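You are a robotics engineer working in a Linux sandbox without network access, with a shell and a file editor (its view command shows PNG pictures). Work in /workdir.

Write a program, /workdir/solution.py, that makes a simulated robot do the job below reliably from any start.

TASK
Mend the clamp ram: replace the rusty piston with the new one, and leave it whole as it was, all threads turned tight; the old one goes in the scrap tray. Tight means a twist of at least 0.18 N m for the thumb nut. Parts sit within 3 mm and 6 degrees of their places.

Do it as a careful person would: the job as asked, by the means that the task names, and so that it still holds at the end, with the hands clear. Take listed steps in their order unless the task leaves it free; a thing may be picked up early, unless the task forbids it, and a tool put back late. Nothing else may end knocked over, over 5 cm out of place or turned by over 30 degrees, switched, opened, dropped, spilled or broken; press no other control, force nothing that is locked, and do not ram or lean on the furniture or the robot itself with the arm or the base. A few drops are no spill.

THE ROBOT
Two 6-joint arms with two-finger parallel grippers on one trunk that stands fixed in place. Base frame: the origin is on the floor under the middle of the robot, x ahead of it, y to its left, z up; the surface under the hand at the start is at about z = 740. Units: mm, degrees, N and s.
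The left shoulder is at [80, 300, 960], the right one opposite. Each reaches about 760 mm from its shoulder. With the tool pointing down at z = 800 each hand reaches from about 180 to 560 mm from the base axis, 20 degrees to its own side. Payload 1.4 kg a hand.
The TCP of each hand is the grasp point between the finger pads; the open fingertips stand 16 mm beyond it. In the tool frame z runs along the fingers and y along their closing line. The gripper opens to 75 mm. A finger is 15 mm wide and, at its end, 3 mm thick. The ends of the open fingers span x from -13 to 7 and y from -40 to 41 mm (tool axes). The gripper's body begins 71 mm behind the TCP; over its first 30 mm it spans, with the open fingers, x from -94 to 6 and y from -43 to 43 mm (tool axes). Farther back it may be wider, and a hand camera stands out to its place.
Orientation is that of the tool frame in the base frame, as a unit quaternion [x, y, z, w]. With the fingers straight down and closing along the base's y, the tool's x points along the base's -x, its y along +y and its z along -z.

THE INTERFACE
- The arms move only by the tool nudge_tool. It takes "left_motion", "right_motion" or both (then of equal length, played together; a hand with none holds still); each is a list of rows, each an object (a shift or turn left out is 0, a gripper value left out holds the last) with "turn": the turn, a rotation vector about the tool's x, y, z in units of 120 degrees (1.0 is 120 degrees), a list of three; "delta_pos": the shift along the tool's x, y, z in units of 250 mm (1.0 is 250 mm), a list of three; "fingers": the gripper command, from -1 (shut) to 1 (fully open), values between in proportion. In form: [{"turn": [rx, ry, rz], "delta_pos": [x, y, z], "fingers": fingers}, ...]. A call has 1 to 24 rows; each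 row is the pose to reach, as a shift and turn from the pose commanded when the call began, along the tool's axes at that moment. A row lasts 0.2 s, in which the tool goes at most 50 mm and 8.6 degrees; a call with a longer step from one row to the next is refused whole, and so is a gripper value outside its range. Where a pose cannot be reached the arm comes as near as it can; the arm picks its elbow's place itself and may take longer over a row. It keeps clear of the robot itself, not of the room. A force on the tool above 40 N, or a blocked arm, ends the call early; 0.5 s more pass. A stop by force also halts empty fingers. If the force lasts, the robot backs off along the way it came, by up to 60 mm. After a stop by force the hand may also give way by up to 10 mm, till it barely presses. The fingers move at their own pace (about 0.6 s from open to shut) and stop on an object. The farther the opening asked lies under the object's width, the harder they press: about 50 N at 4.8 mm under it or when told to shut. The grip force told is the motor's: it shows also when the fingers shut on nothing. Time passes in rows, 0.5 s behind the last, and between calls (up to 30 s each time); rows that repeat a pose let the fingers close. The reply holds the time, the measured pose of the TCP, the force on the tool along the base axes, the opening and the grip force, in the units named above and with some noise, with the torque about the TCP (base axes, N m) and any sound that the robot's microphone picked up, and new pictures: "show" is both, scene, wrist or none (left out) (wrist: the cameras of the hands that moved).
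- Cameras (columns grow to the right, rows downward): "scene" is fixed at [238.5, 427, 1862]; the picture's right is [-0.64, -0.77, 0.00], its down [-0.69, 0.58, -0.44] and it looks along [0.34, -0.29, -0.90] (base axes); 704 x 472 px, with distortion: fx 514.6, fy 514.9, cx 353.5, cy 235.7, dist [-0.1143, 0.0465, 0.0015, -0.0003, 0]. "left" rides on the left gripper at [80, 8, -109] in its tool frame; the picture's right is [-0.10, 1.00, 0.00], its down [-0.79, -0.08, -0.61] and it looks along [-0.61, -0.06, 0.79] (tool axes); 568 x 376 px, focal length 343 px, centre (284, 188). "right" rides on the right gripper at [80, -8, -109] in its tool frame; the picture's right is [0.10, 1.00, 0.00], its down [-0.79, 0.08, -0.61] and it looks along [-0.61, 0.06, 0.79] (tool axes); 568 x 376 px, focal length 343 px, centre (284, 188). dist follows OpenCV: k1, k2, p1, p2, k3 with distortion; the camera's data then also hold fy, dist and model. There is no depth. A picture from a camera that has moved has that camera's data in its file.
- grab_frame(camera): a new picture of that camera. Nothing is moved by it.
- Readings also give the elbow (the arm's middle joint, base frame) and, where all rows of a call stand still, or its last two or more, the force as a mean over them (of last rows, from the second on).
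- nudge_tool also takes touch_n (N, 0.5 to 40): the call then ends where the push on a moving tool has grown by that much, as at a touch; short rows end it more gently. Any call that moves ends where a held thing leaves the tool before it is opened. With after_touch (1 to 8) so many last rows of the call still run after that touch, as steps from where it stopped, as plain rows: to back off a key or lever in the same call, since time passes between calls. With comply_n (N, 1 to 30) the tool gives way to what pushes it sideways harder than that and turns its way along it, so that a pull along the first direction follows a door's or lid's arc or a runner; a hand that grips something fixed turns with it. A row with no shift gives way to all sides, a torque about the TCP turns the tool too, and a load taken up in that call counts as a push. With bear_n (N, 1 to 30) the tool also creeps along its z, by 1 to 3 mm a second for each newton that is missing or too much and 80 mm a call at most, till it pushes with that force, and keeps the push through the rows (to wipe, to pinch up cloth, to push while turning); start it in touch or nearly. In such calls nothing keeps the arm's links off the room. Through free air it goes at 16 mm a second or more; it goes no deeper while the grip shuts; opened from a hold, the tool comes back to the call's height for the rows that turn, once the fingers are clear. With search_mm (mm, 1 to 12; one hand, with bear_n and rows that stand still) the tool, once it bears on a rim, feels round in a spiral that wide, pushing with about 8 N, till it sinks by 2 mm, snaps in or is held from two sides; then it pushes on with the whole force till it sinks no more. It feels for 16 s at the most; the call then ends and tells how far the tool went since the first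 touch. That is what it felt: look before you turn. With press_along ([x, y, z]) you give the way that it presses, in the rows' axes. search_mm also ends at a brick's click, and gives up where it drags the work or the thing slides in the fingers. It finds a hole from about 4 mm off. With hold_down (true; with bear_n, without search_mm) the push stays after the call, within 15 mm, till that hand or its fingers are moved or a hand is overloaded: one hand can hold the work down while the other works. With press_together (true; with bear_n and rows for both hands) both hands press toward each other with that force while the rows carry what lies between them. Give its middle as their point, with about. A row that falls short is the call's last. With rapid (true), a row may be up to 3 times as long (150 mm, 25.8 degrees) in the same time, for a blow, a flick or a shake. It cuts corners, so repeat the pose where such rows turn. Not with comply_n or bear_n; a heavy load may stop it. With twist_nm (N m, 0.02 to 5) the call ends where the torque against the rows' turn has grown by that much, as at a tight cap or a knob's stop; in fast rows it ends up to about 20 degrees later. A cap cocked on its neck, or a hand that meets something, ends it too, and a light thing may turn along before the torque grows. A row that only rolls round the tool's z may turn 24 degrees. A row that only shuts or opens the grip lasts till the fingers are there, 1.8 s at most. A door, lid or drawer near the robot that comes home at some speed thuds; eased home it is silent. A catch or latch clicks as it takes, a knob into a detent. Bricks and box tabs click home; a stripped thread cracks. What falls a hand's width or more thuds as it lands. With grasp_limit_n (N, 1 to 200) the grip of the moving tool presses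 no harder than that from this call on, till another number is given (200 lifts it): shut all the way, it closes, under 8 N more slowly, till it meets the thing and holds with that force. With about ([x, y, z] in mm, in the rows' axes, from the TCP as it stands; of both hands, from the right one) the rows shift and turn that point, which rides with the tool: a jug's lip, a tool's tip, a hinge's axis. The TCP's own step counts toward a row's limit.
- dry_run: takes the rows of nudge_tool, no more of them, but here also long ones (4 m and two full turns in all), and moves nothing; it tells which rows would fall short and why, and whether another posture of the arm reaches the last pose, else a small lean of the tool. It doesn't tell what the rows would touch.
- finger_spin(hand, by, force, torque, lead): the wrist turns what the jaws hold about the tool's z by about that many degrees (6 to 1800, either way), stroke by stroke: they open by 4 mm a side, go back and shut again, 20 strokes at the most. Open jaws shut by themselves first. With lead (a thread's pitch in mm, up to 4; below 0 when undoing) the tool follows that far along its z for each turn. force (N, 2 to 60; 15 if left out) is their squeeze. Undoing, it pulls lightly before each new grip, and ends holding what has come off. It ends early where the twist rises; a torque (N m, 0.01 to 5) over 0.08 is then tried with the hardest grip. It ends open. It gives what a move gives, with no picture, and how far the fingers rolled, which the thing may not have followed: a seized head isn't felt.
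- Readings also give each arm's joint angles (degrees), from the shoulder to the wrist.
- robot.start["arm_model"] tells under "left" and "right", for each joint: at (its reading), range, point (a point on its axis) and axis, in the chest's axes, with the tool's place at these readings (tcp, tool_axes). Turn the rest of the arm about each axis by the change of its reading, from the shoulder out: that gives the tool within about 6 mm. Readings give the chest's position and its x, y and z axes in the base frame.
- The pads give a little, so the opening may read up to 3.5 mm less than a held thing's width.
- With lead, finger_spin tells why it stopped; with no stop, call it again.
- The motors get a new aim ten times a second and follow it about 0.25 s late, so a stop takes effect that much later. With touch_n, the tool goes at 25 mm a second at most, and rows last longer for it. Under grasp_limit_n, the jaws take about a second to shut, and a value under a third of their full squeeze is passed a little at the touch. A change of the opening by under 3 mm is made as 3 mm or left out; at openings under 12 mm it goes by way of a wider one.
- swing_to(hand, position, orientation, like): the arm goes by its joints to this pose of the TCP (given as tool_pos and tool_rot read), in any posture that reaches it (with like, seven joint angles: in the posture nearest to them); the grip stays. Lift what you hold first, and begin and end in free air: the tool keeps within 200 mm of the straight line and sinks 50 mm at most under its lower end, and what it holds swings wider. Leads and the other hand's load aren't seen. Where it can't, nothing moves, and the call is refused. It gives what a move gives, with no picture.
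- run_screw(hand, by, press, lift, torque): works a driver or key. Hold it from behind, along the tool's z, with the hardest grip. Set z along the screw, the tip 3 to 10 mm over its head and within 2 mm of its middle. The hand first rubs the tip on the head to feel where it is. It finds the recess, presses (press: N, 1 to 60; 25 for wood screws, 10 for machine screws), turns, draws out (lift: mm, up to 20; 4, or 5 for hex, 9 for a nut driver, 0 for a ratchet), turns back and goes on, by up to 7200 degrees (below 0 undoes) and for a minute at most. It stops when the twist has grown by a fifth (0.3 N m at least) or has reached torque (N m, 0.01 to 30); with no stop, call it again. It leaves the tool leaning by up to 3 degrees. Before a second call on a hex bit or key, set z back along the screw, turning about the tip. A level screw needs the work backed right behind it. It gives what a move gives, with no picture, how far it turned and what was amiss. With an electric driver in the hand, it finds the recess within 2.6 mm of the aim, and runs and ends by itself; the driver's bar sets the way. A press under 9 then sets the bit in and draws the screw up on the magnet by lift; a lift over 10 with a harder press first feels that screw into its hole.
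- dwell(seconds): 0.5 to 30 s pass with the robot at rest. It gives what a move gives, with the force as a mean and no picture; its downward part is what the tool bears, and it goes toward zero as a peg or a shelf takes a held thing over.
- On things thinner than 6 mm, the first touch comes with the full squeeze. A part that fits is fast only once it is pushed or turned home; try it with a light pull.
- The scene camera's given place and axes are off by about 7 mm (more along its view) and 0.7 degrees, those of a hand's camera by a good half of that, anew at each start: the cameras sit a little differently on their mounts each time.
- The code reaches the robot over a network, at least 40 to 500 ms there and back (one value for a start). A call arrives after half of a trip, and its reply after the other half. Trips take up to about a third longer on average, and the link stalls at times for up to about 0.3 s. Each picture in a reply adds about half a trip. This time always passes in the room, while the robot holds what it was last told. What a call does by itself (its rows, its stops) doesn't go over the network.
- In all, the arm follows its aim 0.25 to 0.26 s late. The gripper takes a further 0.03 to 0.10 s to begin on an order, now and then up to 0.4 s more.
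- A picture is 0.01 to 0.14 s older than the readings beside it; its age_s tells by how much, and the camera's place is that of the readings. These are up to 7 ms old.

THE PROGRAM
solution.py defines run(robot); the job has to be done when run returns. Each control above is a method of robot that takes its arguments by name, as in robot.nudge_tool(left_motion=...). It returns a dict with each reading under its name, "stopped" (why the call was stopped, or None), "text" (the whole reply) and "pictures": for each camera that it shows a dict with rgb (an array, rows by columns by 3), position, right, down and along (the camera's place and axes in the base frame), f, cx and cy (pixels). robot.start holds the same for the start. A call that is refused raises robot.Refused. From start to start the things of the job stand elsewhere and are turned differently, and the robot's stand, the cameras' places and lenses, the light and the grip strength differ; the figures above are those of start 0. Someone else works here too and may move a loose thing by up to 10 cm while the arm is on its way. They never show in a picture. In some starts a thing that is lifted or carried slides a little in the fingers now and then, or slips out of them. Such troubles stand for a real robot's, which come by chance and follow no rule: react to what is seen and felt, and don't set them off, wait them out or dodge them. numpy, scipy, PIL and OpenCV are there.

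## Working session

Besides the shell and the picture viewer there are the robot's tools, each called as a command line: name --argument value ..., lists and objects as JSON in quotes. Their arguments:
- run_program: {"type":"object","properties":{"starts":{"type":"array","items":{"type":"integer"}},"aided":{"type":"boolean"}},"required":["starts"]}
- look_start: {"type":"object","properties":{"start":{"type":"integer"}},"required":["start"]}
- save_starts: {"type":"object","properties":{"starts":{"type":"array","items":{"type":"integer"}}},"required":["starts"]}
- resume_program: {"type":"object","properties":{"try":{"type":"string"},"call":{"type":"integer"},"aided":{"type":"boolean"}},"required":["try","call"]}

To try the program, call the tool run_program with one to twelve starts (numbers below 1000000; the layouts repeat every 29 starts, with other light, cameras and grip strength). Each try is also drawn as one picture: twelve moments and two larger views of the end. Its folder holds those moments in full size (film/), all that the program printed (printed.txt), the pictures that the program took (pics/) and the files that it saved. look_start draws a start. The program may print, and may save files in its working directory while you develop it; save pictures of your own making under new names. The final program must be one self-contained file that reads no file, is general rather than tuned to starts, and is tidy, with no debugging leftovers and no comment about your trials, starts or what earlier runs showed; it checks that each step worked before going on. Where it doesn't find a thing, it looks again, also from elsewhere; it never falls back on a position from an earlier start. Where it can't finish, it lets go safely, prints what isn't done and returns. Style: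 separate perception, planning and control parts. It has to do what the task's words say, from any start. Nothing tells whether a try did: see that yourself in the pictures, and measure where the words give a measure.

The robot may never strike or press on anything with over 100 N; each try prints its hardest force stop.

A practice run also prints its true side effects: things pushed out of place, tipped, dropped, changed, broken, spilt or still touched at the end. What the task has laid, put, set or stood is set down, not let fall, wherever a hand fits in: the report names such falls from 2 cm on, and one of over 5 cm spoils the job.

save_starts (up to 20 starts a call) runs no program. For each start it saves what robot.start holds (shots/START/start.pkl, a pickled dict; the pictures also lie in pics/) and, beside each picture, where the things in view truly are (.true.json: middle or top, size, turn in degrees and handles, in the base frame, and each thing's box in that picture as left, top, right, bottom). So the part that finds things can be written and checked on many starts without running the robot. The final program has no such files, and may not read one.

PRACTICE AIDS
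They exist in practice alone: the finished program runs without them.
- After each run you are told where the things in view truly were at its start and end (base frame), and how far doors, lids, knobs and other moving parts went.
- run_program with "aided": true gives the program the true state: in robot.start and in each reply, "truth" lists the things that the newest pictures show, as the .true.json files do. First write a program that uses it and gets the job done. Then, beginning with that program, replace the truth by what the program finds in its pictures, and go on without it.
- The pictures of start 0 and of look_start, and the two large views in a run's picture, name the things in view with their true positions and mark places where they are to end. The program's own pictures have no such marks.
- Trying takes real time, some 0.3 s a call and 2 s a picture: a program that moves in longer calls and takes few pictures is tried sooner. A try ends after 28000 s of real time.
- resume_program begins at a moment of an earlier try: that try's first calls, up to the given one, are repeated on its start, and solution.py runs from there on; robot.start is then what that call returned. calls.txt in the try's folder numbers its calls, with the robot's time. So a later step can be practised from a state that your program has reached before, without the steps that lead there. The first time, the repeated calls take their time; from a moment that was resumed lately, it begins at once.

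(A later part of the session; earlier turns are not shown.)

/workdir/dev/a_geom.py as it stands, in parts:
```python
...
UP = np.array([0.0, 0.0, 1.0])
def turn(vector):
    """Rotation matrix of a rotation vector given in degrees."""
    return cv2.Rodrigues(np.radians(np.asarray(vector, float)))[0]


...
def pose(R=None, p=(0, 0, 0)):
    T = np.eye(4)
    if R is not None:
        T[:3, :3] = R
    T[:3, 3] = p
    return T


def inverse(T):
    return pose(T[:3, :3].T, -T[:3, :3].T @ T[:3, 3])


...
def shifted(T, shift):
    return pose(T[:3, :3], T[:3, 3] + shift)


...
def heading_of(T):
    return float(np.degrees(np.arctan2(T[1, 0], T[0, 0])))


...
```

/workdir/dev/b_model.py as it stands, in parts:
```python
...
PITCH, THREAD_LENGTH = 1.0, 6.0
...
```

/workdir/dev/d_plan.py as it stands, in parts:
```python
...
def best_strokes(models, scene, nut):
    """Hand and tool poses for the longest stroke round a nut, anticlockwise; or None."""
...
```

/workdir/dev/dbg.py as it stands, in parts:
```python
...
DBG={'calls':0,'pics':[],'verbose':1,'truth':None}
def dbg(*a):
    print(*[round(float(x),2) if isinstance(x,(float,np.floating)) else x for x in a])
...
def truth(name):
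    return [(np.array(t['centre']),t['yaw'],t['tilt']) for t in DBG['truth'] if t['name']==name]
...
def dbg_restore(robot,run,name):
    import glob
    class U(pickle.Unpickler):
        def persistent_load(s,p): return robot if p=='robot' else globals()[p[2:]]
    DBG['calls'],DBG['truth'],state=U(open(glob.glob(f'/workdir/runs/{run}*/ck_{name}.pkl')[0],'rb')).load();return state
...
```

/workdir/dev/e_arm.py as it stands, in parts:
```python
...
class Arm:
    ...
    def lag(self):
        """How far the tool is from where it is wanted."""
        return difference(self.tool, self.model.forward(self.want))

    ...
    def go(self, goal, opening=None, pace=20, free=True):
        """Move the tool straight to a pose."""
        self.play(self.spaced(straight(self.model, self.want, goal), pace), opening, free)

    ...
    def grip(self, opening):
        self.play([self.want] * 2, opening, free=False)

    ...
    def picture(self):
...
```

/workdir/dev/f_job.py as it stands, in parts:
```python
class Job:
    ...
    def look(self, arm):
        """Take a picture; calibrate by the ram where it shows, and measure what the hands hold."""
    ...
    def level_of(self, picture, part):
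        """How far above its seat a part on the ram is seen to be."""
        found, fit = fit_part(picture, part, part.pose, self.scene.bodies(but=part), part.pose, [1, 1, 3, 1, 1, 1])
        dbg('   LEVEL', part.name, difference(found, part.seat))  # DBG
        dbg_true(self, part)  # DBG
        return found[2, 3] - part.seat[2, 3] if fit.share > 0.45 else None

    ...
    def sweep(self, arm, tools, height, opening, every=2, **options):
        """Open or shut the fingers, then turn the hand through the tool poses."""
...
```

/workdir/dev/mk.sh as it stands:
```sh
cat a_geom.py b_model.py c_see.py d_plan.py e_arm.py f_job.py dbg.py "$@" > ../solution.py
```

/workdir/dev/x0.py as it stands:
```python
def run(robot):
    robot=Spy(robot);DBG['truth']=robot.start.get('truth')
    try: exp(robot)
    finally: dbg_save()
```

```bash
cd /workdir/runs; grep -v -E "^\[[0-9]+\]   fit|sight|hold change" 016_start12/printed.txt | sed -E 's/ Tz .* w / w /; s/ +/ /g' | cut -c1-150 | awk '/CHECKPOINT nut2/{exit} {print}' | grep -v "nudge 1 p"
```

```text
[176] 383.2 r nudge 9 p [ -71.2 -480.5 270.5] F [ 0.8 -0. -2.1] w 33.4 0.1 
PICK new piston left 0.0 8.0
[177] 385.6 l nudge 8 p [ 58.8 132.4 212.6] F [-8.1 1.4 -3.6] w 71.8 0.1 
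 true new piston [152. 121. 64.] 134.0 0 mine [145.5 122.2 59.6] -0.0 0.0
[179] 387.9 l nudge 6 33.4 p [142.5 118. 159.2] F [ 3.9 -1.3 1.9] w 33.8 0.1 
 true new piston [152. 121. 64.] 134.0 0 mine [154.9 121.4 62.7] -0.0 0.0
 settle [ 9.19 3.25 -0.02 0.01 0.41 0.3 ]
 settle [ 1.16 -0.06 1.6 0.11 1.21 0.03]
[182] 391.7 l nudge 8 p [152.7 123.1 112.6] F [ 0.8 -0.1 1.3] w 33.8 0.0 
 true new piston [152. 121. 64.] 134.0 0 mine [154.3 121.6 65.1] -0.0 0.0
 settle [-1.32 -1.77 2.25 -0.16 0.07 -0.1 ]
 settle [ 0.99 -2.3 1.75 -0.24 -0.44 -0.03]
 settle [-0.29 -0.44 1.04 -0.24 -0.1 -0.03]
[186] 394.9 l nudge 2 0 p [151.7 121.9 113.9] F [-0.6 -0. 0.3] w 11.0 56.7 
[187] 396.7 l nudge 6 p [152.5 120.6 131.9] F [-11.3 2.5 -3.1] w 11.0 56.8 
 lift lag [ 0.32 -1.34 0.01 -0.1 0.02 -0.01]
 true new piston [152. 121. 82.] 134.0 0 mine [155.5 120.5 83.1] -89.96 0.41
[189] 401.6 r nudge 20 p [ -0.4 -186. 278.7] F [-6.1 -3. -3.8] w 33.4 0.1 
[190] 407.8 l nudge 24 p [ 19. -10.7 297. ] F [-3. 1.7 -4.4] w 11.0 56.8 
[191] 409.4 l nudge 5 p [ -2.4 1.1 222.4] F [ 5.3 -2.1 2. ] w 11.0 57.7 
CHECKPOINT over_new call 191
 true new piston [ -2. 2. 175.] 104.0 1 mine [ -1.1 0.8 174.4] -120.29 1.59
 true new piston [ -2. 2. 175.] 104.0 1 mine [ -2. 1.7 176.3] -120.29 1.52
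 settle [ 3.56 -2.38 -7.29 -0.65 -1.37 0. ]
 settle [-0.16 0.42 -0.47 -0.02 -0.33 0.13]
 true new piston [ 0. 0. 167.] 104.0 0 mine [ 0.5 -0.3 168.5] -120.19 0.15
 true new piston [ 0. 0. 167.] 104.0 0 mine [ 0.4 -0. 169.2] -120.2 0.12
 settle [-0.35 0.13 -3.18 0.08 -0.08 0. ]
 settle [-1.67 0.84 -2.61 0.18 0.11 0.06]
 settle [-0.87 0.33 -0.44 -0.01 -0.21 0.05]
 settle [ 0.19 0.08 0.51 -0.1 -0.35 0.06]
[200] 416.6 l nudge 7 p [ -0.9 0.2 193.7] F [ 5.6 -2.6 0.4] w 11.0 56.9 
 lower [ -0.27 -0.08 -12.27 -0.31 0.34 -120.18] lag [ 0.49 -0.25 -0.63 0.1 0.25 0.1 ]
 true new piston [ 0. 0. 146.] 104.0 0 mine [ 0.2 -0. 148.1] -120.2 0.43
[202] 421.6 l nudge 19 p [ -1.1 1.1 140.9] F [ 2.7 -1.7 7.7] w 11.0 57.2 
 lower [ 0.39 0.47 1.28 -0.02 -0.21 -120.13] lag [ 0.32 1.17 10.59 -0.1 0.02 0.13]
[203] 422.6 l nudge 2 33.4 p [ -2.3 2. 140.6] F [-0.7 0.9 -0.2] w 33.1 0.0 
[204] 424.8 l nudge 8 p [ -1.9 1. 195.1] F [-0.6 -0.5 -2.7] w 33.1 0.0 
 LEVEL new piston [-0.48 0. 0.66 -0.02 0.15 0. ]
 true new piston [-1. 0. 94.] 104.0 0 mine [ 0. 0. 94.] 0.0 0.0
CHECKPOINT new call 205
[206] 430.0 r nudge 20 p [ -70. -474.7 263.5] F [ 4.2 -1. 2.5] w 33.4 0.1 
PICK ram head left 15.15 0.0
[207] 433.3 l nudge 13 p [-40.9 294.6 136.1] F [ 0.2 -0.3 2.8] w 33.1 0.0 
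 true ram head [ 9. 310. 10.] 15.0 0 mine [ 11.1 310.6 8.5] 104.8 0.0
[209] 436.3 l nudge 9 71.8 p [ 10.4 309.3 52.2] F [-0.2 0.5 2. ] w 72.0 0.0 
 true ram head [ 9. 310. 10.] 15.0 0 mine [ 10.8 311.7 10.1] 104.5 0.0
 settle [-0.12 2. 0.01 0.06 -0.28 -0.37]
[211] 438.8 l nudge 6 p [ 7.5 310. 21.8] F [ 0.5 -0. 1.4] w 72.0 0.0 
 true ram head [ 9. 310. 10.] 15.0 0 mine [ 10.9 311.6 10.1] 104.53 0.0
 settle [ 1.37 1.06 0.75 0.04 -0.3 -0.06]
 settle [ 1.97 0.96 0.88 0.08 -0.25 0.43]
 settle [ 0.61 0.4 0.99 -0.06 0.05 0.47]
[215] 442.7 l nudge 2 0 p [ 8.5 310.5 21.2] F [-0.5 0.3 -0.3] w 49.9 56.7 
[216] 444.5 l nudge 6 p [ 5.4 310. 32.4] F [ 1. -1.1 -4.9] w 49.9 57.0 
 lift lag [-3.52 -0.74 -6.67 -0.35 0.79 0.24]
 true ram head [ 6. 309. 21.] 15.0 1 mine [ 7. 310.4 22.3] 104.81 1.13
[218] 449.3 r nudge 20 p [ 1.7 -188.5 275.7] F [-4.7 -3.2 -3.2] w 33.4 0.0 
[219] 454.8 l nudge 24 p [ 1.3 10.5 195.1] F [-1.1 1. -4.5] w 49.9 57.6 
CHECKPOINT over_ram call 220
 true ram head [ 0. 1. 187.] -89.0 1 mine [ 0.1 2.1 188.3] 0.68 0.59
 true ram head [ 0. 1. 187.] -89.0 1 mine [ 0.4 1.7 187.5] 0.77 0.41
 settle [ -0.37 -1.6 -10.05 0.3 -0.28 -0.77]
 settle [-1.19 1.06 -3.15 0.13 0.41 0.11]
 settle [ 0.67 -0.24 -0.27 -0.15 -0.02 0.19]
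 true ram head [ 0. 0. 178.] -90.0 0 mine [ -0.8 0.7 178.3] -0.2 0.11
 true ram head [ 0. 0. 178.] -90.0 0 mine [ -0.3 0.5 178. ] -0.03 0.2
 settle [ 0.31 -0.52 -3.57 -0.15 -0.12 0.03]
 settle [ 0.11 -0.46 -1.06 -0.11 -0.08 0.05]
[228] 462.0 l nudge 7 p [ -0.9 1. 168.4] F [-0.5 -0.1 -0.2] w 49.9 57.2 
 lower [ -0.39 -0.02 -10.31 0.33 0.34 -0.08] lag [-0.35 -0.12 0.31 0.38 0.37 -0.02]
 true ram head [ 0. 0. 158.] -90.0 0 mine [ -0.3 -0.1 158.1] -0.08 0.47
[230] 465.6 l nudge 12 p [ -0.9 1.4 129.3] F [ 2. 0.4 -1. ] w 49.9 56.8 
 lower [ -0.36 0.3 -12.36 0.29 0.23 -0.09] lag [-0.26 0.26 -1.33 0.31 0.22 -0.06]
 true ram head [ -1. 0. 118.] -90.0 0 mine [ -0.4 -0.3 118.4] -0.11 0.72
[232] 468.6 l nudge 10 p [ -0.3 1.4 111.1] F [ 1.8 -3.9 5.7] w 49.9 57.2 
 lower [ 0.35 -0.24 -0.19 0.47 -0.22 -0.03] lag [ 0.71 0.33 9.75 0.34 -0.14 0.13]
[233] 469.7 l nudge 2 71.8 p [ -0.4 1.6 111.5] F [ 1. -0.3 -1.1] w 71.8 0.1 
[234] 471.8 l nudge 7 p [ -0.7 1.4 152.3] F [ 2.4 -1.6 -2.1] w 71.8 0.0 
 LEVEL ram head [-0.18 -0.39 0.18 0.1 0.28 0.04]
 true ram head [ 0. 0. 100.] -90.0 0 mine [ 0. 0. 100.4] 0.0 0.0
CHECKPOINT head2 call 235
[236] 477.2 r nudge 20 p [ -69.2 -475.8 263.8] F [2.7 0. 1.7] w 33.4 0.1 
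PICK left thumb nut left 0.15 0.0
[237] 481.9 l nudge 19 p [ -1.9 191.6 134.7] F [-0.8 -0.9 1.7] w 71.8 0.1 
 true left thumb nut [ 50. 190. 8.] -114.0 0 mine [ 50. 189.5 8.6] -74.85 0.0
[239] 484.7 l nudge 9 47.4 p [ 50.4 189.9 50.2] F [-3.1 0.6 1.5] w 47.8 0.1 
 true left thumb nut [ 50. 190. 8.] -114.0 0 mine [ 50.7 189.3 7.6] -74.85 0.0
 settle [-1.42 -0.57 -0. 0.02 0.05 -0.43]
[241] 486.7 l nudge 6 p [ 46. 190. 19.3] F [-2.3 0.4 2.1] w 47.8 0.0 
 true left thumb nut [ 50. 190. 8.] -114.0 0 mine [ 50.7 189.6 8.6] -74.85 0.0
 settle [ 2.46 -0.56 2.63 0.01 -0.49 -0.21]
 settle [ 2.69 -0.64 3.24 0.01 -0.25 -0.04]
 settle [ 1.9 -0.13 2.1 0. -0.07 0.06]
 settle [-1.07 -0.01 -2.9 0.01 0.77 0.07]
 settle [-1.06 -0.01 -2.07 0.01 0.85 0.13]
 settle [-0.5 0.22 -1.96 0.01 0.72 0.11]
 settle [ 1.15 0.07 -0.02 0.01 0.36 0.32]
[249] 493.7 l nudge 2 0 p [ 47.2 189.5 21.8] F [-3.2 0.2 0.3] w 24.2 57.0 
[250] 495.4 l nudge 6 p [ 44. 189.2 35. ] F [ 1.1 0.5 -3.2] w 23.9 56.7 
 lift lag [-3.37 -0.47 -4.04 0.01 1.13 0.09]
 true left thumb nut [ 47. 189. 21.] -114.0 1 mine [ 47.2 189.5 21.7] -89.72 0.34
[252] 500.4 r nudge 20 p [ -0.4 -186.2 277.8] F [-5.8 -3.9 -3.6] w 33.4 0.1 
[253] 504.9 l nudge 19 p [ -0.9 42. 171.2] F [ 2.8 0.4 -0.1] w 23.9 56.8 
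CHECKPOINT over_lef call 253
 true left thumb nut [ 1. 45. 158.] -54.0 0 mine [ 0.9 44.7 158.1] -29.55 0.51
 true left thumb nut [ 1. 45. 158.] -54.0 0 mine [ 1.2 45. 158.6] -29.56 0.44
 settle [ -1.26 0. -13.75 -0.13 0.42 0. ]
[256] 506.9 l nudge 2 p [ -2.6 41.7 161.8] F [0.3 0.7 1.9] w 23.9 57.2 
 settle [ 0.03 -0.36 -3.93 -0.03 0.56 0.05]
 settle [ 1.28 -0.49 1.67 -0.19 -0.22 0.08]
 true left thumb nut [ -2. 45. 143.] -54.0 1 mine [ -1.6 44.9 143. ] -29.24 0.71
 true left thumb nut [ -2. 45. 143.] -54.0 1 mine [ -1.4 45.1 143.1] -29.23 0.75
 settle [ 1.5 -0.12 -1.28 0.05 -0.75 -0. ]
 settle [ 0.57 0.13 0.03 0.07 -0.66 0.03]
[261] 511.5 l nudge 7 p [ -1.5 41.7 139.1] F [0.5 0.3 3.7] w 23.9 57.1 
 lower [ 0.62 0.05 -10.07 -0.17 0.16 -29.18] lag [0.77 0.17 0.82 0.03 0.15 0.14]
 true left thumb nut [ 0. 45. 125.] -54.0 0 mine [ 0.7 45. 125.6] -29.18 0.33
[263] 513.7 l nudge 5 p [ -1.5 41.7 138.5] F [4.5 0.7 8.3] w 24.2 56.9 
 lower [ 0.75 -0.03 -0.54 -0.21 -0.05 -29.2 ] lag [ 0.72 -0.01 9.47 -0.22 0. -0.03]
[264] 514.7 l nudge 2 47.4 p [ -3.5 42.7 134.2] F [-6.2 1.8 -1.8] w 47.1 0.1 
[265] 516.5 l nudge 6 p [ -1.7 41.5 173.6] F [-0.2 0.6 -1.1] w 47.1 0.2 
 LEVEL left thumb nut [ 0.42 0.05 5.94 -0.02 0.23 -0. ]
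 true left thumb nut [ 0. 45. 125.] -53.0 0 mine [ 0. 45. 125.7] 0.0 0.0
```

```bash
cd /workdir/runs; awk '/CHECKPOINT nut2/{f=1} f' 016_start12/printed.txt | grep -v -E "^\[[0-9]+\]   fit|sight|hold change|   true" | sed -E 's/ +/ /g; s/array//g; s/, \(\(\[338.*//' | cut -c1-220 | head -75
```

```text
CHECKPOINT nut2 call 266
[267] 522.8 r nudge 20 p [ -68.3 -475.7 262.5] F [2.3 0. 1.7] Tz 0.06 w 33.4 0.0 
[268] 527.2 l nudge 17 39.4 p [ -1.9 47.4 172.2] F [1.8 0.6 1.9] Tz -0.0 w 39.1 0.1 
 settle [-2.28 -2.09 -0.01 0.06 0.09 0.08]
[270] 528.6 l nudge 1 p [ -4. 47.1 170. ] F [-2.8 1.8 -0.4] Tz -0.02 w 39.1 0.1 
 settle [ 0.23 -0.74 1.89 -0.13 -0.52 0.15]
[271] 530.4 l nudge 6 p [ -3.2 46.2 140.8] F [0.3 0.2 2. ] Tz -0.05 w 39.1 0.0 
 settle [-0.46 0.24 -2.64 0.07 -0.28 0.06]
[273] 531.8 l nudge 1 p [ -3.3 46.3 136.6] F [ 1.8 -0.2 1.9] Tz -0.05 w 39.1 0.0 
 settle [-0.57 0.1 1.32 -0.12 -0.38 0.08]
[274] 534.1 l nudge 8 {'rapid': True} 36.4 p [ -0.1 40.9 137. ] F [-4.8 1.8 -0.7] Tz -0.05 w 36.1 0.0 
[275] 537.5 l nudge 14 {'rapid': True, 'twist_nm': 0.2} 0 p [ 2.2 48.5 136.5] F [-3. 0.1 0.2] Tz 0.03 w 24.2 56.9 
turned 219.85 0.61 False [0.17 0.15 0.03] [(([385., 155., 877.]), 87.0, 0)
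[276] 540.7 l nudge 13 {'rapid': True} 36.4 p [ -1. 42.8 135.5] F [-5.5 2.7 -1.3] Tz -0.08 w 36.1 0.1 
 LEVEL left thumb nut [ 0.13 -0.18 5.46 -0.04 0.09 0. ]
[278] 545.8 l nudge 14 {'rapid': True, 'twist_nm': 0.2} 0 p [ 2.7 47.3 134.8] F [-3.6 2.1 -0.1] Tz 0.03 w 24.2 56.8 
turned 220.36 1.22 False [-0.2 -0.31 0.03] [(([385., 155., 876.]), -133.0, 0)
[279] 549.1 l nudge 13 {'rapid': True} 36.4 p [ -1.4 42.3 135.8] F [-3.5 1. -0.5] Tz -0.06 w 36.1 0.2 
 LEVEL left thumb nut [ 0.25 -0.06 4.77 0.22 0.03 0. ]
[281] 553.7 l nudge 14 {'rapid': True, 'twist_nm': 0.2} 0 p [ 1.6 45.9 135.3] F [-5.7 1.4 -0.4] Tz 0.03 w 23.7 57.4 
turned 220.49 1.84 False [-0.18 -0.24 0.03] [(([385., 155., 876.]), 7.0, 0)
[282] 556.9 l nudge 13 {'rapid': True} 36.4 p [ 0.6 41.9 135.3] F [-3.2 1.7 -1.7] Tz -0.03 w 36.8 0.1 
 LEVEL left thumb nut [ 0.14 -0.11 4.19 0.15 0.17 0. ]
[284] 559.2 l nudge 14 {'rapid': True, 'twist_nm': 0.2} 0 p [ -0.7 41.1 134.7] F [-3. 1.4 0.4] Tz -0.06 w 23.9 56.6 stopped in row 4 (left hand): the torque grew by the amount asked; the commanded pose is n 
turned 17.89 1.88 True [ 0.14 0.27 -0.06] [(([385., 155., 876.]), -11.0, 0)
[285] 560.8 l nudge 3 {'rapid': True} 36.4 p [ -1. 41.2 134.6] F [-5.9 2.2 -1.9] Tz -0.03 w 36.1 0.1 
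 LEVEL left thumb nut [ 0.12 -0.25 4.24 0.21 0.09 -0. ]
[287] 565.0 l nudge 14 {'rapid': True, 'twist_nm': 0.2} 0 p [ 2.2 47.1 134.4] F [-2.1 0.5 0.1] Tz 0.03 w 23.7 56.6 
turned 221.31 2.5 False [0.19 0.1 0.03] [(([385., 155., 875.]), 127.0, 0)
[288] 568.3 l nudge 13 {'rapid': True} 36.4 p [ -0. 41.4 134.1] F [-6.7 3.3 -0.7] Tz -0.05 w 36.8 0.0 
 LEVEL left thumb nut [ 0.11 0.11 3.39 -0.01 0.13 0. ]
[290] 572.4 l nudge 14 {'rapid': True, 'twist_nm': 0.2} 0 p [ 1. 46.7 132.8] F [ 3.5 -0.7 2.1] Tz -0.03 w 23.9 57.5 stopped in row 14 (left hand): the torque grew by the amount asked; the commanded pose is 
turned 193.1 3.04 True [-0.02 0.01 -0.03] [(([385., 155., 874.]), -66.0, 0)
[291] 575.5 l nudge 12 {'rapid': True} 36.4 p [ 0.2 42.2 132.7] F [-1.5 1.2 -0.9] Tz -0.01 w 35.9 0.0 
 LEVEL left thumb nut [ 0.19 -0.01 2.95 -0.01 -0.08 -0. ]
[293] 580.5 l nudge 14 {'rapid': True, 'twist_nm': 0.2} 0 p [ 1.5 46.9 131.8] F [-5.6 1.3 -2.5] Tz 0.08 w 23.9 56.5 
turned 219.91 3.65 False [-0.04 -0. 0.08] [(([385., 155., 874.]), 73.0, 0)
[294] 583.8 l nudge 13 {'rapid': True} 36.4 p [ -0.1 43.2 132.9] F [-4.1 2.9 -0.8] Tz -0.04 w 36.1 0.1 
 LEVEL left thumb nut [ 0.14 0.18 2.21 0.13 -0.05 0. ]
[296] 588.0 l nudge 14 {'rapid': True, 'twist_nm': 0.2} 0 p [ 1.1 46.2 131.8] F [-4.2 1.7 -0.1] Tz 0.08 w 23.7 57.3 
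turned 220.44 4.26 False [-0.06 -0.18 0.08] [(([385., 155., 873.]), -147.0, 0)
[297] 591.3 l nudge 13 {'rapid': True} 36.4 p [ 1.3 42.5 130.8] F [-5.9 2.2 -1.3] Tz -0.04 w 36.8 0.2 
 LEVEL left thumb nut [ 0.15 0.03 1.64 -0.01 0.11 -0. ]
[299] 593.3 l nudge 14 {'rapid': True, 'twist_nm': 0.2} 0 p [ -1. 41.5 130.9] F [-2.5 0.8 -0. ] Tz -0.02 w 24.2 56.8 stopped in row 5 (left hand): the torque grew by the amount asked; the commanded pose is n 
turned 15.61 4.3 True [ 0.15 0.23 -0.02] [(([385., 155., 873.]), -164.0, 0)
CHECKPOINT snug call 299
[300] 594.1 l nudge 1 p [ -0.8 41.3 131. ] F [ 3.5 -2. 0.8] Tz 0.04 w 24.2 56.5 
over 2 [ 0.33 -0.24 0.09 0.05 0. 0.41] [-0.07 -0.13 0.04] [-0.03 -0.13 0.2 -0.22 -0.03 -0.46]
[(([385., 155., 873.]), -165.0, 0)
[302] 595.4 l nudge 1 p [ -1.1 41.2 131. ] F [ 3. -0.8 0.3] Tz 0.05 w 24.2 57.4 
over 5 [ 0.18 -0.4 0.13 0.07 0.18 0.39] [-0.19 -0.2 0.05] [-0.04 -0.27 0.4 -0.45 0.02 -0.44]
[303] 596.2 l nudge 1 p [ -1.2 41.2 131.1] F [ 2.9 -1.5 0.8] Tz 0.07 w 24.2 56.9 
over 8 [ 0.36 -0.12 0.19 0.13 0.29 0.46] [-0.1 -0.21 0.07] [ 0.01 -0.39 0.57 -0.63 0.01 -0.45]
[(([385., 155., 873.]), -171.0, 0)
[305] 597.4 l nudge 1 p [ -1.4 41.5 131.3] F [ 1.3 -1. -0.1] Tz 0.05 w 24.2 57.5 
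over 11 [ 0.14 -0.49 0.35 0.12 0.34 0.37] [-0.09 -0.19 0.05] [-0.05 -0.4 0.63 -0.71 0.03 -0.43]
[306] 598.2 l nudge 1 p [ -1.5 41.3 131.3] F [ 1.5 -0.2 0.5] Tz 0.07 w 24.2 57.0 
over 14 [ 0.34 -0.52 0.43 0.21 0.43 0.83] [-0.13 -0.26 0.07] [-0.05 -0.57 0.89 -1.04 -0.01 -0.9 ]
[(([385., 155., 873.]), -177.0, 0)
[308] 599.5 l nudge 1 p [ -1.2 41.7 131.1] F [1.9 0. 0. ] Tz 0.04 w 24.2 56.9 
over 17 [ 0.74 -0.24 0.22 0.18 0.42 0.61] [-0.2 -0.2 0.04] [ 0.03 -0.59 0.86 -0.88 -0. -0.6 ]
[309] 600.4 l nudge 1 p [ -1.3 42. 131.2] F [ 4.9 -2.1 0.5] Tz 0.09 w 24.2 57.2 
over 20 [ 0.8 -0.16 0.27 0.11 0.35 0.35] [0.14 0.26 0.09] [ 0.06 -0.49 0.74 -0.69 0.03 -0.3 ]
[(([385., 155., 873.]), 177.0, 0)
[311] 601.6 l nudge 1 p [ -1.3 42.2 131.2] F [ 5. -1.9 2. ] Tz 0.05 w 24.2 56.9 
over 23 [ 0.89 -0.14 0.34 0.16 0.26 -0.02] [0.17 0.31 0.05] [ 0.03 -0.42 0.65 -0.52 -0.03 0.06]
[312] 602.4 l nudge 1 p [ -1.4 42.3 131.2] F [ 4.6 -2.5 2.3] Tz 0.07 w 24.2 56.6 
over 26 [ 0.98 -0. 0.29 0.15 0.13 -0.03] [0.26 0.33 0.07] [ 0.03 -0.32 0.5 -0.34 -0.08 0.07]
[(([385., 155., 873.]), 171.0, 0)
[314] 603.7 l nudge 1 p [ -1.7 42.4 131.3] F [ 4.4 -2.2 0.3] Tz 0.04 w 24.2 56.7 
over 29 [ 0.84 -0.02 0.43 0.18 0.17 0.26] [0.11 0.2 0.04] [ 0.01 -0.34 0.57 -0.52 -0.12 -0.24]
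[315] 604.5 l nudge 1 p [ -1.9 42.2 131.4] F [ 4.3 -2.7 1.4] Tz 0.05 w 24.2 56.9 
over 32 [ 0.88 -0.22 0.49 0.14 0.23 0.17] [-0.05 0.08 0.05] [ 0.02 -0.39 0.65 -0.57 -0.04 -0.15]
[(([385., 155., 873.]), 165.0, 0)
[317] 605.8 l nudge 1 p [ -2. 42.5 131.3] F [ 2.3 -2. 1.7] Tz 0.03 w 24.2 57.0 
```

```bash
cd /workdir/dev; cat > x4.py <<'EOF'
def exp(robot):
    J=dbg_restore(robot,'016_start12','snug');S=J.scene;nut=S.nuts[0];arm=J.arms['left']
    tools=best_strokes({arm.hand: arm.model}, S, nut)[1][::-1]
    J.sweep(arm,tools[2::-1],0.5,nut.width+11)
    for i in range(6):
        h0=heading_of(arm.tool)
        st=J.sweep(arm,tools,-0.5,0,every=1,twist_nm=0.17)
        d=(h0-heading_of(arm.tool)+30)%360-30
        nut.thread+=d/360
        nut.pose=shifted(nut.seat,max(THREAD_LENGTH-nut.thread,0)*UP)
        lv=J.level_of(J.look(arm),nut)
        dbg('turned',d,nut.thread,st,arm.torque,truth('thumb nut')[0])
        if st and lv<0.4 and d<140: break
        k=int(np.clip(round(d/10),0,len(tools)-1))
        J.sweep(arm,tools[k::-1],0,nut.width+11)
    c=pose(p=nut.pose[:3,3]);T=arm.tool
    for a in list(range(2,20,2))+list(range(20,75,5)):
        arm.go(c@pose(turn([0,0,-a]))@inverse(c)@T,free=False)
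        arm.picture()
        dbg('over',a,arm.lag,arm.torque,arm.want-arm.q,truth('thumb nut')[0])
EOF
sh mk.sh x0.py x4.py
```

```text
(no output)
```

resume_program --try "016_start12" --call 299 --aided true

```text
start 12: the program ran to its end; ended at 627 s after 47 calls; force stops 0; side effects: ram nut1 is still touched; picture: runs/017_start12/film.png
truly, at the start (base frame, mm): new piston middle [537.0, 231.0, 816.0], turned 134.0 degrees; ram head middle [385.0, 110.0, 852.0], turned -90.0 degrees; rubber pad middle [385.0, 110.0, 908.0], turned -90.0 degrees; thumb nut middle [385.0, 155.0, 871.0], turned -90.0 degrees; thumb nut middle [385.0, 65.0, 871.0], turned -90.0 degrees; ram scrap top [435.0, -190.0, 756.0], turned -90.0 degrees; scrap tray middle [435.0, -190.0, 767.0], turned -90.0 degrees; ram barrel middle [385.0, 110.0, 815.0], turned -90.0 degrees; ram kit board middle [455.0, 110.0, 752.0], turned -90.0 degrees; ram leaflet middle [746.0, 418.0, 873.0], turned -93.0 degrees
truly, at the end (base frame, mm): new piston middle [385.0, 110.0, 846.0], turned 104.0 degrees; ram head middle [385.0, 110.0, 852.0], turned -89.0 degrees; rubber pad middle [376.0, 260.0, 764.0], turned -60.0 degrees; thumb nut middle [385.0, 155.0, 872.0], turned -93.0 degrees; thumb nut middle [338.0, 320.0, 760.0], turned -49.0 degrees; rusty piston middle [432.0, -188.0, 820.0], turned -120.0 degrees; ram scrap top [435.0, -190.0, 756.0], turned -90.0 degrees; ram barrel middle [385.0, 110.0, 815.0], turned -90.0 degrees; ram kit board middle [455.0, 110.0, 752.0], turned -90.0 degrees; scrap tray middle [435.0, -190.0, 767.0], turned -90.0 degrees; ram leaflet middle [746.0, 418.0, 873.0], turned -93.0 degrees
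 nudge 1   p [  0.1  40.  131.2] F [ 1.6 -0.9 -0.2] Tz 0.03 w 23.9 56.8  
over 20 [ 1.08 -1.04  0.1  -0.15  0.13  1.14] [-0.17 -0.38  0.03] [ 0.03 -0.42  0.6  -0.54  0.23 -1.15] (array([385., 155., 872.]), -43.0, 0)
[327] 617.6 l nudge 1   p [ -0.1  40.1 131.2] F [ 4.7 -1.6  2. ] Tz 0.06 w 23.9 57.1  
over 25 [ 1.32 -0.91  0.37 -0.05  0.01  0.38] [-0.22 -0.24  0.06] [-0.01 -0.32  0.53 -0.31  0.06 -0.41] (array([385., 155., 872.]), -49.0, 0)
[329] 618.6 l nudge 1   p [ -0.4  40.2 131.3] F [ 4.2 -2.   0.5] Tz 0.07 w 23.9 57.3  
over 30 [ 1.26 -0.73  0.27 -0.06  0.06  0.7 ] [-0.2  -0.41  0.07] [ 0.02 -0.36  0.56 -0.42  0.07 -0.71] (array([385., 155., 872.]), -54.0, 0)
[331] 619.6 l nudge 1   p [ -0.5  40.6 131.2] F [ 5.9 -2.5  2.3] Tz 0.04 w 23.9 56.9  
over 35 [ 1.45 -0.63  0.23 -0.22 -0.12  0.18] [0.11 0.27 0.04] [ 0.09 -0.14  0.24  0.07  0.14 -0.11] (array([385., 155., 872.]), -59.0, 0)
[333] 620.6 l nudge 1   p [ -0.6  41.1 131.1] F [ 2.5 -1.  -0.3] Tz 0.05 w 23.9 56.9  
over 40 [ 1.45 -0.48  0.18  0.05 -0.09  0.7 ] [-0.2  -0.36  0.05] [-0.01 -0.31  0.46 -0.29 -0.13 -0.73] (array([385., 155., 872.]), -63.0, 0)
[335] 621.6 l nudge 1   p [ -1.2  41.  131.1] F [ 0.5  0.1 -0.6] Tz 0.07 w 23.9 56.8  
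over 45 [ 1.68  0.26 -0.02 -0.04 -0.18  0.39] [-0.13 -0.25  0.07] [ 0.14 -0.16  0.2   0.06 -0.07 -0.26] (array([385., 155., 872.]), -69.0, 0)
[337] 622.5 l nudge 1   p [ -1.3  42.1 130.8] F [ 0.  -1.7 -0.5] Tz 0.11 w 23.9 57.3  
over 50 [ 1.83  0.61  0.04 -0.06 -0.32  0.57] [ 0.07 -0.    0.11] [ 0.18 -0.04  0.05  0.2  -0.14 -0.4 ] (array([385., 155., 872.]), -74.0, 0)
[339] 623.5 l nudge 1   p [ -1.5  42.3 130.8] F [ 2.2 -0.9 -0.8] Tz 0.08 w 23.9 57.2  
over 55 [ 1.83  0.08  0.14  0.1  -0.11  0.64] [-0.29 -0.34  0.08] [ 0.07 -0.31  0.45 -0.21 -0.22 -0.56] (array([385., 155., 872.]), -78.0, 0)
[341] 624.4 l nudge 1   p [ -1.8  42.6 131. ] F [-0.3  0.1 -1.6] Tz 0.01 w 23.9 57.3  
over 60 [ 1.88  0.15  0.11  0.02 -0.17  0.45] [-0.06 -0.2   0.01] [ 0.11 -0.23  0.32 -0.02 -0.14 -0.33] (array([385., 155., 872.]), -84.0, 0)
[343] 625.4 l nudge 1   p [ -2.   42.8 131.1] F [ 4.7 -3.3 -0.6] Tz 0.05 w 23.9 57.0  
over 65 [ 2.01  0.16  0.01 -0.07 -0.18  0.53] [-0.05 -0.03  0.05] [ 0.16 -0.21  0.27  0.05 -0.08 -0.38] (array([385., 155., 872.]), -88.0, 0)
[345] 626.4 l nudge 1   p [ -2.1  43.2 131. ] F [ 2.9 -2.  -0.6] Tz 0.05 w 23.9 57.4  
over 70 [ 2.28  0.25  0.    0.   -0.19  0.61] [0.04 0.03 0.05] [ 0.16 -0.28  0.36  0.   -0.17 -0.44] (array([385., 155., 872.]), -93.0, 0)
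```

```bash
cd /workdir/runs; cat 017_start12/printed.txt | grep -v -E "^\[[0-9]+\]   fit|sight|hold change|   true" | sed -E 's/ +/ /g; s/array//g' | grep -v -E "nudge 1 p.*[0-9] $" | cut -c1-260 | head -60
```

```text
[300] 595.0 l nudge 3 {'rapid': True} 36.4 p [ -0.1 41.3 133.6] F [-7.5 4.3 -1.6] Tz -0.06 w 36.1 0.0 
[301] 600.8 l nudge 24 {'rapid': True, 'twist_nm': 0.17} 0 p [ 1.8 45.5 132.4] F [-1.1 -0.5 1.3] Tz 0.06 w 23.7 57.3 
[302] 601.6 l nudge 1 {'rapid': True, 'twist_nm': 0.17} 0 p [ 1.9 46. 132.6] F [-2.4 0.4 -0.2] Tz 0.04 w 23.7 57.0 
 LEVEL left thumb nut [ 0.35 0.26 1.31 -0.17 -0.14 -0. ]
turned 219.22 4.91 False [0.05 0.06 0.04] (([385., 155., 873.]), -24.0, 0)
[304] 605.4 l nudge 13 {'rapid': True} 36.4 p [ 1.3 42.6 131.2] F [-6. 3.2 -1.3] Tz -0.05 w 36.6 0.0 
[305] 606.8 l nudge 24 {'rapid': True, 'twist_nm': 0.17} 0 p [ -0.5 42.5 130.7] F [-1.2 0.7 0.5] Tz -0.02 w 23.9 56.7 stopped in row 3 (left hand): the torque grew by the amount asked; the commanded pose is n 
 LEVEL left thumb nut [ 0.78 -0.03 0.28 -0.11 0.28 -0. ]
turned 1.01 4.91 True [-0. 0.19 -0.02] (([385., 155., 873.]), -25.0, 0)
over 2 [ 0.66 -0.17 0.27 -0. -0.04 0.78] [-0.14 -0.22 -0.01] [ 0.02 -0.15 0.27 -0.28 0.07 -0.78] (([385., 155., 873.]), -26.0, 0)
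over 4 [ 0.63 -0.47 0.3 -0.09 0.05 0.88] [-0.05 -0.3 0.11] [ 0.03 -0.21 0.36 -0.37 0.19 -0.86] (([385., 155., 873.]), -28.0, 0)
over 6 [ 0.58 -1. 0.38 -0.16 -0.01 0.63] [ 0. -0.26 0.07] [-0.03 -0.16 0.31 -0.25 0.2 -0.66] (([385., 155., 873.]), -30.0, 0)
over 8 [ 0.92 -0.87 0.35 -0.18 0.02 0.62] [-0.03 -0.3 0.08] [ 0.03 -0.22 0.39 -0.26 0.23 -0.6 ] (([385., 155., 873.]), -32.0, 0)
over 10 [ 0.92 -0.69 0.46 -0.18 0.06 0.64] [-0.06 -0.44 0.06] [ 0.06 -0.23 0.43 -0.33 0.23 -0.59] (([385., 155., 873.]), -34.0, 0)
over 12 [ 1.23 -0.02 0.02 -0.14 0.14 0.84] [-0.04 -0.5 0.08] [ 0.18 -0.35 0.48 -0.38 0.23 -0.66] (([385., 155., 873.]), -36.0, 0)
over 14 [ 0.89 -0.2 0.04 -0.28 0.08 0.32] [0.04 0.05 0.09] [ 0.17 -0.15 0.22 -0.06 0.29 -0.14] (([385., 155., 873.]), -38.0, 0)
over 16 [ 1.07 -0.32 0.13 -0.18 0.19 1.01] [-0.16 -0.41 0.08] [ 0.15 -0.37 0.54 -0.49 0.29 -0.87] (([385., 155., 873.]), -39.0, 0)
over 18 [ 0.67 -1.5 0.4 -0.28 0.07 0.59] [-0.25 -0.34 0.05] [-0.03 -0.23 0.41 -0.29 0.31 -0.63] (([385., 155., 872.]), -42.0, 0)
over 20 [ 1.08 -1.04 0.1 -0.15 0.13 1.14] [-0.17 -0.38 0.03] [ 0.03 -0.42 0.6 -0.54 0.23 -1.15] (([385., 155., 872.]), -43.0, 0)
over 25 [ 1.32 -0.91 0.37 -0.05 0.01 0.38] [-0.22 -0.24 0.06] [-0.01 -0.32 0.53 -0.31 0.06 -0.41] (([385., 155., 872.]), -49.0, 0)
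over 30 [ 1.26 -0.73 0.27 -0.06 0.06 0.7 ] [-0.2 -0.41 0.07] [ 0.02 -0.36 0.56 -0.42 0.07 -0.71] (([385., 155., 872.]), -54.0, 0)
over 35 [ 1.45 -0.63 0.23 -0.22 -0.12 0.18] [0.11 0.27 0.04] [ 0.09 -0.14 0.24 0.07 0.14 -0.11] (([385., 155., 872.]), -59.0, 0)
over 40 [ 1.45 -0.48 0.18 0.05 -0.09 0.7 ] [-0.2 -0.36 0.05] [-0.01 -0.31 0.46 -0.29 -0.13 -0.73] (([385., 155., 872.]), -63.0, 0)
over 45 [ 1.68 0.26 -0.02 -0.04 -0.18 0.39] [-0.13 -0.25 0.07] [ 0.14 -0.16 0.2 0.06 -0.07 -0.26] (([385., 155., 872.]), -69.0, 0)
over 50 [ 1.83 0.61 0.04 -0.06 -0.32 0.57] [ 0.07 -0. 0.11] [ 0.18 -0.04 0.05 0.2 -0.14 -0.4 ] (([385., 155., 872.]), -74.0, 0)
over 55 [ 1.83 0.08 0.14 0.1 -0.11 0.64] [-0.29 -0.34 0.08] [ 0.07 -0.31 0.45 -0.21 -0.22 -0.56] (([385., 155., 872.]), -78.0, 0)
over 60 [ 1.88 0.15 0.11 0.02 -0.17 0.45] [-0.06 -0.2 0.01] [ 0.11 -0.23 0.32 -0.02 -0.14 -0.33] (([385., 155., 872.]), -84.0, 0)
over 65 [ 2.01 0.16 0.01 -0.07 -0.18 0.53] [-0.05 -0.03 0.05] [ 0.16 -0.21 0.27 0.05 -0.08 -0.38] (([385., 155., 872.]), -88.0, 0)
over 70 [ 2.28 0.25 0. 0. -0.19 0.61] [0.04 0.03 0.05] [ 0.16 -0.28 0.36 0. -0.17 -0.44] (([385., 155., 872.]), -93.0, 0)
```

```bash
cd /workdir/dev; cat > x4.py <<'EOF'
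def exp(robot):
    J=dbg_restore(robot,'016_start12','snug');S=J.scene;nut=S.nuts[0];arm=J.arms['left']
    tools=best_strokes({arm.hand: arm.model}, S, nut)[1][::-1]
    J.sweep(arm,tools[2::-1],0.5,nut.width+11)
    for i in range(3):
        T=tools if i<2 else tools[:9]
        J.sweep(arm,T,-0.5,0)
        nut.thread+=(len(T)-1)/36
        nut.pose=shifted(nut.seat,max(THREAD_LENGTH-nut.thread,0)*UP)
        J.sweep(arm,T[::-1],0,nut.width+11)
        lv=J.level_of(J.look(arm),nut);dbg(truth('thumb nut')[0])
    c=pose(p=nut.pose[:3,3]);T=arm.tool;a=0;high=0;n=0
    arm.grip(0);DBG['verbose']=0
    while a<215 and n<25:
        a+=2 if high else 7
        arm.go(c@pose(turn([0,0,-a]))@inverse(c)@T,free=False)
        if high: arm.picture();n+=1
        high=high or arm.torque[2]>0.14 or arm.lag[5]>1.6
        dbg('over',a,arm.lag,arm.torque,arm.want-arm.q,truth('thumb nut')[0][1])
EOF
sh mk.sh x0.py x4.py
```

```text
(no output)
```

resume_program --try "016_start12" --call 299 --aided true

```text
start 12: the program ran to its end; ended at 646 s after 42 calls; force stops 0; side effects: ram nut1 is still touched; picture: runs/018_start12/film.png
truly, at the start (base frame, mm): new piston middle [537.0, 231.0, 816.0], turned 134.0 degrees; ram head middle [385.0, 110.0, 852.0], turned -90.0 degrees; rubber pad middle [385.0, 110.0, 908.0], turned -90.0 degrees; thumb nut middle [385.0, 155.0, 871.0], turned -90.0 degrees; thumb nut middle [385.0, 65.0, 871.0], turned -90.0 degrees; ram scrap top [435.0, -190.0, 756.0], turned -90.0 degrees; scrap tray middle [435.0, -190.0, 767.0], turned -90.0 degrees; ram barrel middle [385.0, 110.0, 815.0], turned -90.0 degrees; ram kit board middle [455.0, 110.0, 752.0], turned -90.0 degrees; ram leaflet middle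 [746.0, 418.0, 873.0], turned -93.0 degrees
truly, at the end (base frame, mm): new piston middle [384.0, 110.0, 846.0], turned 104.0 degrees; ram head middle [385.0, 110.0, 853.0], turned -89.0 degrees; thumb nut middle [385.0, 155.0, 871.0], turned -176.0 degrees; rusty piston middle [432.0, -188.0, 820.0], turned -120.0 degrees; ram scrap top [435.0, -190.0, 756.0], turned -90.0 degrees; ram barrel middle [385.0, 110.0, 815.0], turned -90.0 degrees; ram kit board middle [455.0, 110.0, 752.0], turned -90.0 degrees; scrap tray middle [435.0, -190.0, 767.0], turned -90.0 degrees; ram leaflet middle [746.0, 418.0, 873.0], turned -93.0 degrees
.05  0.13] [-0.   -0.07  0.1 ] [ 0.1  -0.21  0.26 -0.22 -0.24  0.02] -25.0
over 70 [ 0.81  1.09  0.11  0.38 -0.15 -0.01] [0.14 0.1  0.06] [ 0.02 -0.07  0.11 -0.05 -0.4   0.11] -32.0
over 77 [1.1  1.06 0.09 0.35 0.09 0.34] [-0.06 -0.17  0.07] [ 0.09 -0.32  0.45 -0.4  -0.33 -0.18] -39.0
over 84 [ 0.84  0.34  0.12  0.38 -0.09  0.37] [-0.15  0.13  0.05] [-0.08 -0.2   0.29 -0.22 -0.48 -0.36] -46.0
over 91 [ 1.21  0.51  0.08  0.32 -0.05  0.61] [-0.19  0.04  0.05] [ 0.   -0.27  0.37 -0.25 -0.46 -0.51] -52.0
over 98 [ 1.    0.1  -0.26  0.3  -0.21  0.34] [-0.    0.05  0.08] [-0.1  -0.15  0.12  0.07 -0.46 -0.33] -60.0
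over 105 [ 1.15 -0.25 -0.28  0.38 -0.16  0.48] [-0.17 -0.07  0.03] [-0.17 -0.28  0.29 -0.05 -0.58 -0.52] -66.0
over 112 [ 1.34 -0.14 -0.09  0.37 -0.21  0.4 ] [-0.22  0.06  0.07] [-0.15 -0.24  0.28 -0.01 -0.56 -0.41] -73.0
over 119 [ 1.75  0.4  -0.21  0.2  -0.35  0.06] [0.2  0.09 0.07] [ 0.01 -0.11  0.07  0.28 -0.33  0.05] -81.0
over 126 [ 1.86  0.   -0.3   0.21 -0.49  0.34] [-0.09  0.11  0.05] [-0.07 -0.06 -0.03  0.47 -0.49 -0.3 ] -87.0
over 133 [ 2.21 -0.47 -0.37  0.04 -0.75  0.05] [-0.04  0.17  0.07] [-0.1   0.08 -0.26  0.85 -0.37 -0.06] -95.0
over 140 [ 2.37 -0.51 -0.59 -0.07 -0.66  0.22] [-0.13 -0.15  0.02] [-0.03  0.01 -0.22  0.87 -0.27 -0.2 ] -102.0
over 147 [ 2.55 -0.64 -0.37  0.04 -0.65  0.28] [-0.12 -0.14  0.11] [-0.08 -0.06 -0.07  0.75 -0.38 -0.29] -108.0
over 154 [ 2.63 -0.71 -0.17  0.11 -0.49 -0.02] [ 0.06 -0.21  0.11] [-0.08 -0.22  0.21  0.42 -0.3  -0.  ] -116.0
over 161 [ 2.61 -0.87 -0.14 -0.17 -0.65 -0.  ] [ 0.08 -0.26  0.12] [-0.01 -0.01 -0.07  0.74 -0.11  0.  ] -122.0
over 168 [ 2.36 -1.03 -0.35 -0.14 -0.57  0.37] [ 0.05 -0.24  0.08] [-0.05 -0.02 -0.09  0.8  -0.17 -0.42] -129.0
over 175 [ 2.   -2.2  -0.23  0.02 -0.51  0.16] [0.02 0.03 0.05] [-0.32 -0.14  0.11  0.6  -0.28 -0.46] -136.0
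over 182 [ 2.24 -1.41 -0.44 -0.1  -0.56  0.14] [ 0.06 -0.26  0.07] [-0.13 -0.07 -0.04  0.73 -0.16 -0.28] -143.0
over 189 [ 2.11 -0.79 -0.17  0.07 -0.32 -0.21] [ 0.05 -0.38  0.06] [-0.08 -0.25  0.3   0.18 -0.18  0.15] -150.0
over 196 [ 1.66 -1.35 -0.21  0.01 -0.54  0.04] [0.02 0.2  0.06] [-0.21  0.02 -0.08  0.63 -0.23 -0.25] -156.0
over 203 [ 1.48 -1.05 -0.34 -0.36 -0.19 -0.01] [-0.04 -0.35  0.08] [ 0.06 -0.12  0.08  0.33  0.26  0.07] -163.0
over 210 [ 1.44 -1.11 -0.52 -0.31 -0.3   0.03] [0.08 0.19 0.06] [ 0.   -0.04 -0.06  0.51  0.17 -0.02] -170.0
over 217 [ 0.95 -1.62 -0.49 -0.49 -0.15  0.51] [0.06 0.31 0.09] [ 0.01 -0.   -0.11  0.58  0.42 -0.5 ] -176.0
```

```bash
cd /workdir/runs; cat 018_start12/printed.txt | grep -E "LEVEL|^\(arr|over" | sed -E 's/ +/ /g; s/array//g' | cut -c1-200 | head -24
```

```text
 LEVEL left thumb nut [ 0.04 0.48 0.73 -0.02 0.21 -0. ]
(([385., 155., 873.]), -25.0, 0)
 LEVEL left thumb nut [0.05 0.15 0.33 0.02 0.11 0. ]
(([385., 155., 872.]), 116.0, 0)
 LEVEL left thumb nut [ 0.01 0.41 -0.09 -0.04 0.16 0. ]
(([385., 155., 872.]), 37.0, 0)
over 7 [-0.54 -1.02 0.52 0.02 0.05 0.34] [-0.08 0.13 0.07] [-0.19 -0.05 0.19 -0.33 0.05 -0.54] 30.0
over 14 [-1.01 -0.11 -0.3 -0.03 0.38 -0.02] [-0.06 0.15 0.05] [ 0.01 -0.13 0.11 -0.3 0.19 0.04] 23.0
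over 21 [-0.85 0.15 -0.3 0.01 0.36 -0.11] [0.07 0.15 0.09] [ 0.03 -0.13 0.1 -0.26 0.14 0.16] 16.0
over 28 [-0.35 -0.03 -0.41 -0.08 0.23 0. ] [-0.1 -0.08 0.07] [ 0.05 -0.11 0.06 -0.1 0.17 0.05] 9.0
over 35 [-0.3 -0.13 -0.22 -0.13 0.22 -0.17] [-0.04 0.1 0.06] [ 0.06 -0.08 0.06 -0.07 0.22 0.23] 2.0
over 42 [-0.25 0.49 0.1 0.09 0.1 -0.08] [0.04 0.21 0.02] [ 0.04 -0.01 0.04 -0.12 -0.03 0.12] -5.0
over 49 [-0.12 0.64 -0.07 0.14 0.04 -0.12] [0.09 0.08 0.08] [ 0.04 0. -0.02 -0.04 -0.09 0.18] -12.0
over 56 [ 0.3 0.46 -0.26 0.29 -0.09 0.38] [-0.16 -0.04 0.06] [-0.06 -0.1 0.07 -0.11 -0.36 -0.4 ] -18.0
over 63 [ 0.81 1.09 -0.1 0.29 0.05 0.13] [-0. -0.07 0.1 ] [ 0.1 -0.21 0.26 -0.22 -0.24 0.02] -25.0
over 70 [ 0.81 1.09 0.11 0.38 -0.15 -0.01] [0.14 0.1 0.06] [ 0.02 -0.07 0.11 -0.05 -0.4 0.11] -32.0
over 77 [1.1 1.06 0.09 0.35 0.09 0.34] [-0.06 -0.17 0.07] [ 0.09 -0.32 0.45 -0.4 -0.33 -0.18] -39.0
over 84 [ 0.84 0.34 0.12 0.38 -0.09 0.37] [-0.15 0.13 0.05] [-0.08 -0.2 0.29 -0.22 -0.48 -0.36] -46.0
over 91 [ 1.21 0.51 0.08 0.32 -0.05 0.61] [-0.19 0.04 0.05] [ 0. -0.27 0.37 -0.25 -0.46 -0.51] -52.0
over 98 [ 1. 0.1 -0.26 0.3 -0.21 0.34] [-0. 0.05 0.08] [-0.1 -0.15 0.12 0.07 -0.46 -0.33] -60.0
over 105 [ 1.15 -0.25 -0.28 0.38 -0.16 0.48] [-0.17 -0.07 0.03] [-0.17 -0.28 0.29 -0.05 -0.58 -0.52] -66.0
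over 112 [ 1.34 -0.14 -0.09 0.37 -0.21 0.4 ] [-0.22 0.06 0.07] [-0.15 -0.24 0.28 -0.01 -0.56 -0.41] -73.0
over 119 [ 1.75 0.4 -0.21 0.2 -0.35 0.06] [0.2 0.09 0.07] [ 0.01 -0.11 0.07 0.28 -0.33 0.05] -81.0
over 126 [ 1.86 0. -0.3 0.21 -0.49 0.34] [-0.09 0.11 0.05] [-0.07 -0.06 -0.03 0.47 -0.49 -0.3 ] -87.0
```

```bash
cd /workdir/dev; grep -c -i -E "sound|crack" ../runs/018_start12/printed.txt; cat > x4.py <<'EOF'
def exp(robot):
    J=dbg_restore(robot,'016_start12','snug');S=J.scene;nut=S.nuts[0];arm=J.arms['left']
    tools=best_strokes({arm.hand: arm.model}, S, nut)[1][::-1]
    J.sweep(arm,tools[2::-1],0.5,nut.width+11)
    for i in range(3):
        T=tools
        J.sweep(arm,T,-0.5,0)
        nut.thread+=(len(T)-1)/36
        nut.pose=shifted(nut.seat,max(THREAD_LENGTH-nut.thread,0)*UP)
        J.sweep(arm,T[::-1],0,nut.width+11)
    high=0;n=0
    for rep in range(3):
        lv=J.level_of(J.look(arm),nut);dbg(truth('thumb nut')[0])
        c=pose(p=nut.pose[:3,3]);T=arm.tool;a=0
        arm.grip(0);DBG['verbose']=0
        while a<205 and n<22:
            a+=3 if high else 8
            arm.go(c@pose(turn([0,0,-a]))@inverse(c)@T,free=False)
            if high: arm.picture();n+=1
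            high=high or arm.torque[2]>0.16 or arm.lag[5]>1.6
            dbg('over',a,arm.lag[5],arm.torque[2],(arm.want-arm.q)[5],truth('thumb nut')[0][1])
        if n>=22: break
        J.sweep(arm,tools[int(a/10)::-1],0,nut.width+11)
EOF
sh mk.sh x0.py x4.py
```

```text
0
```

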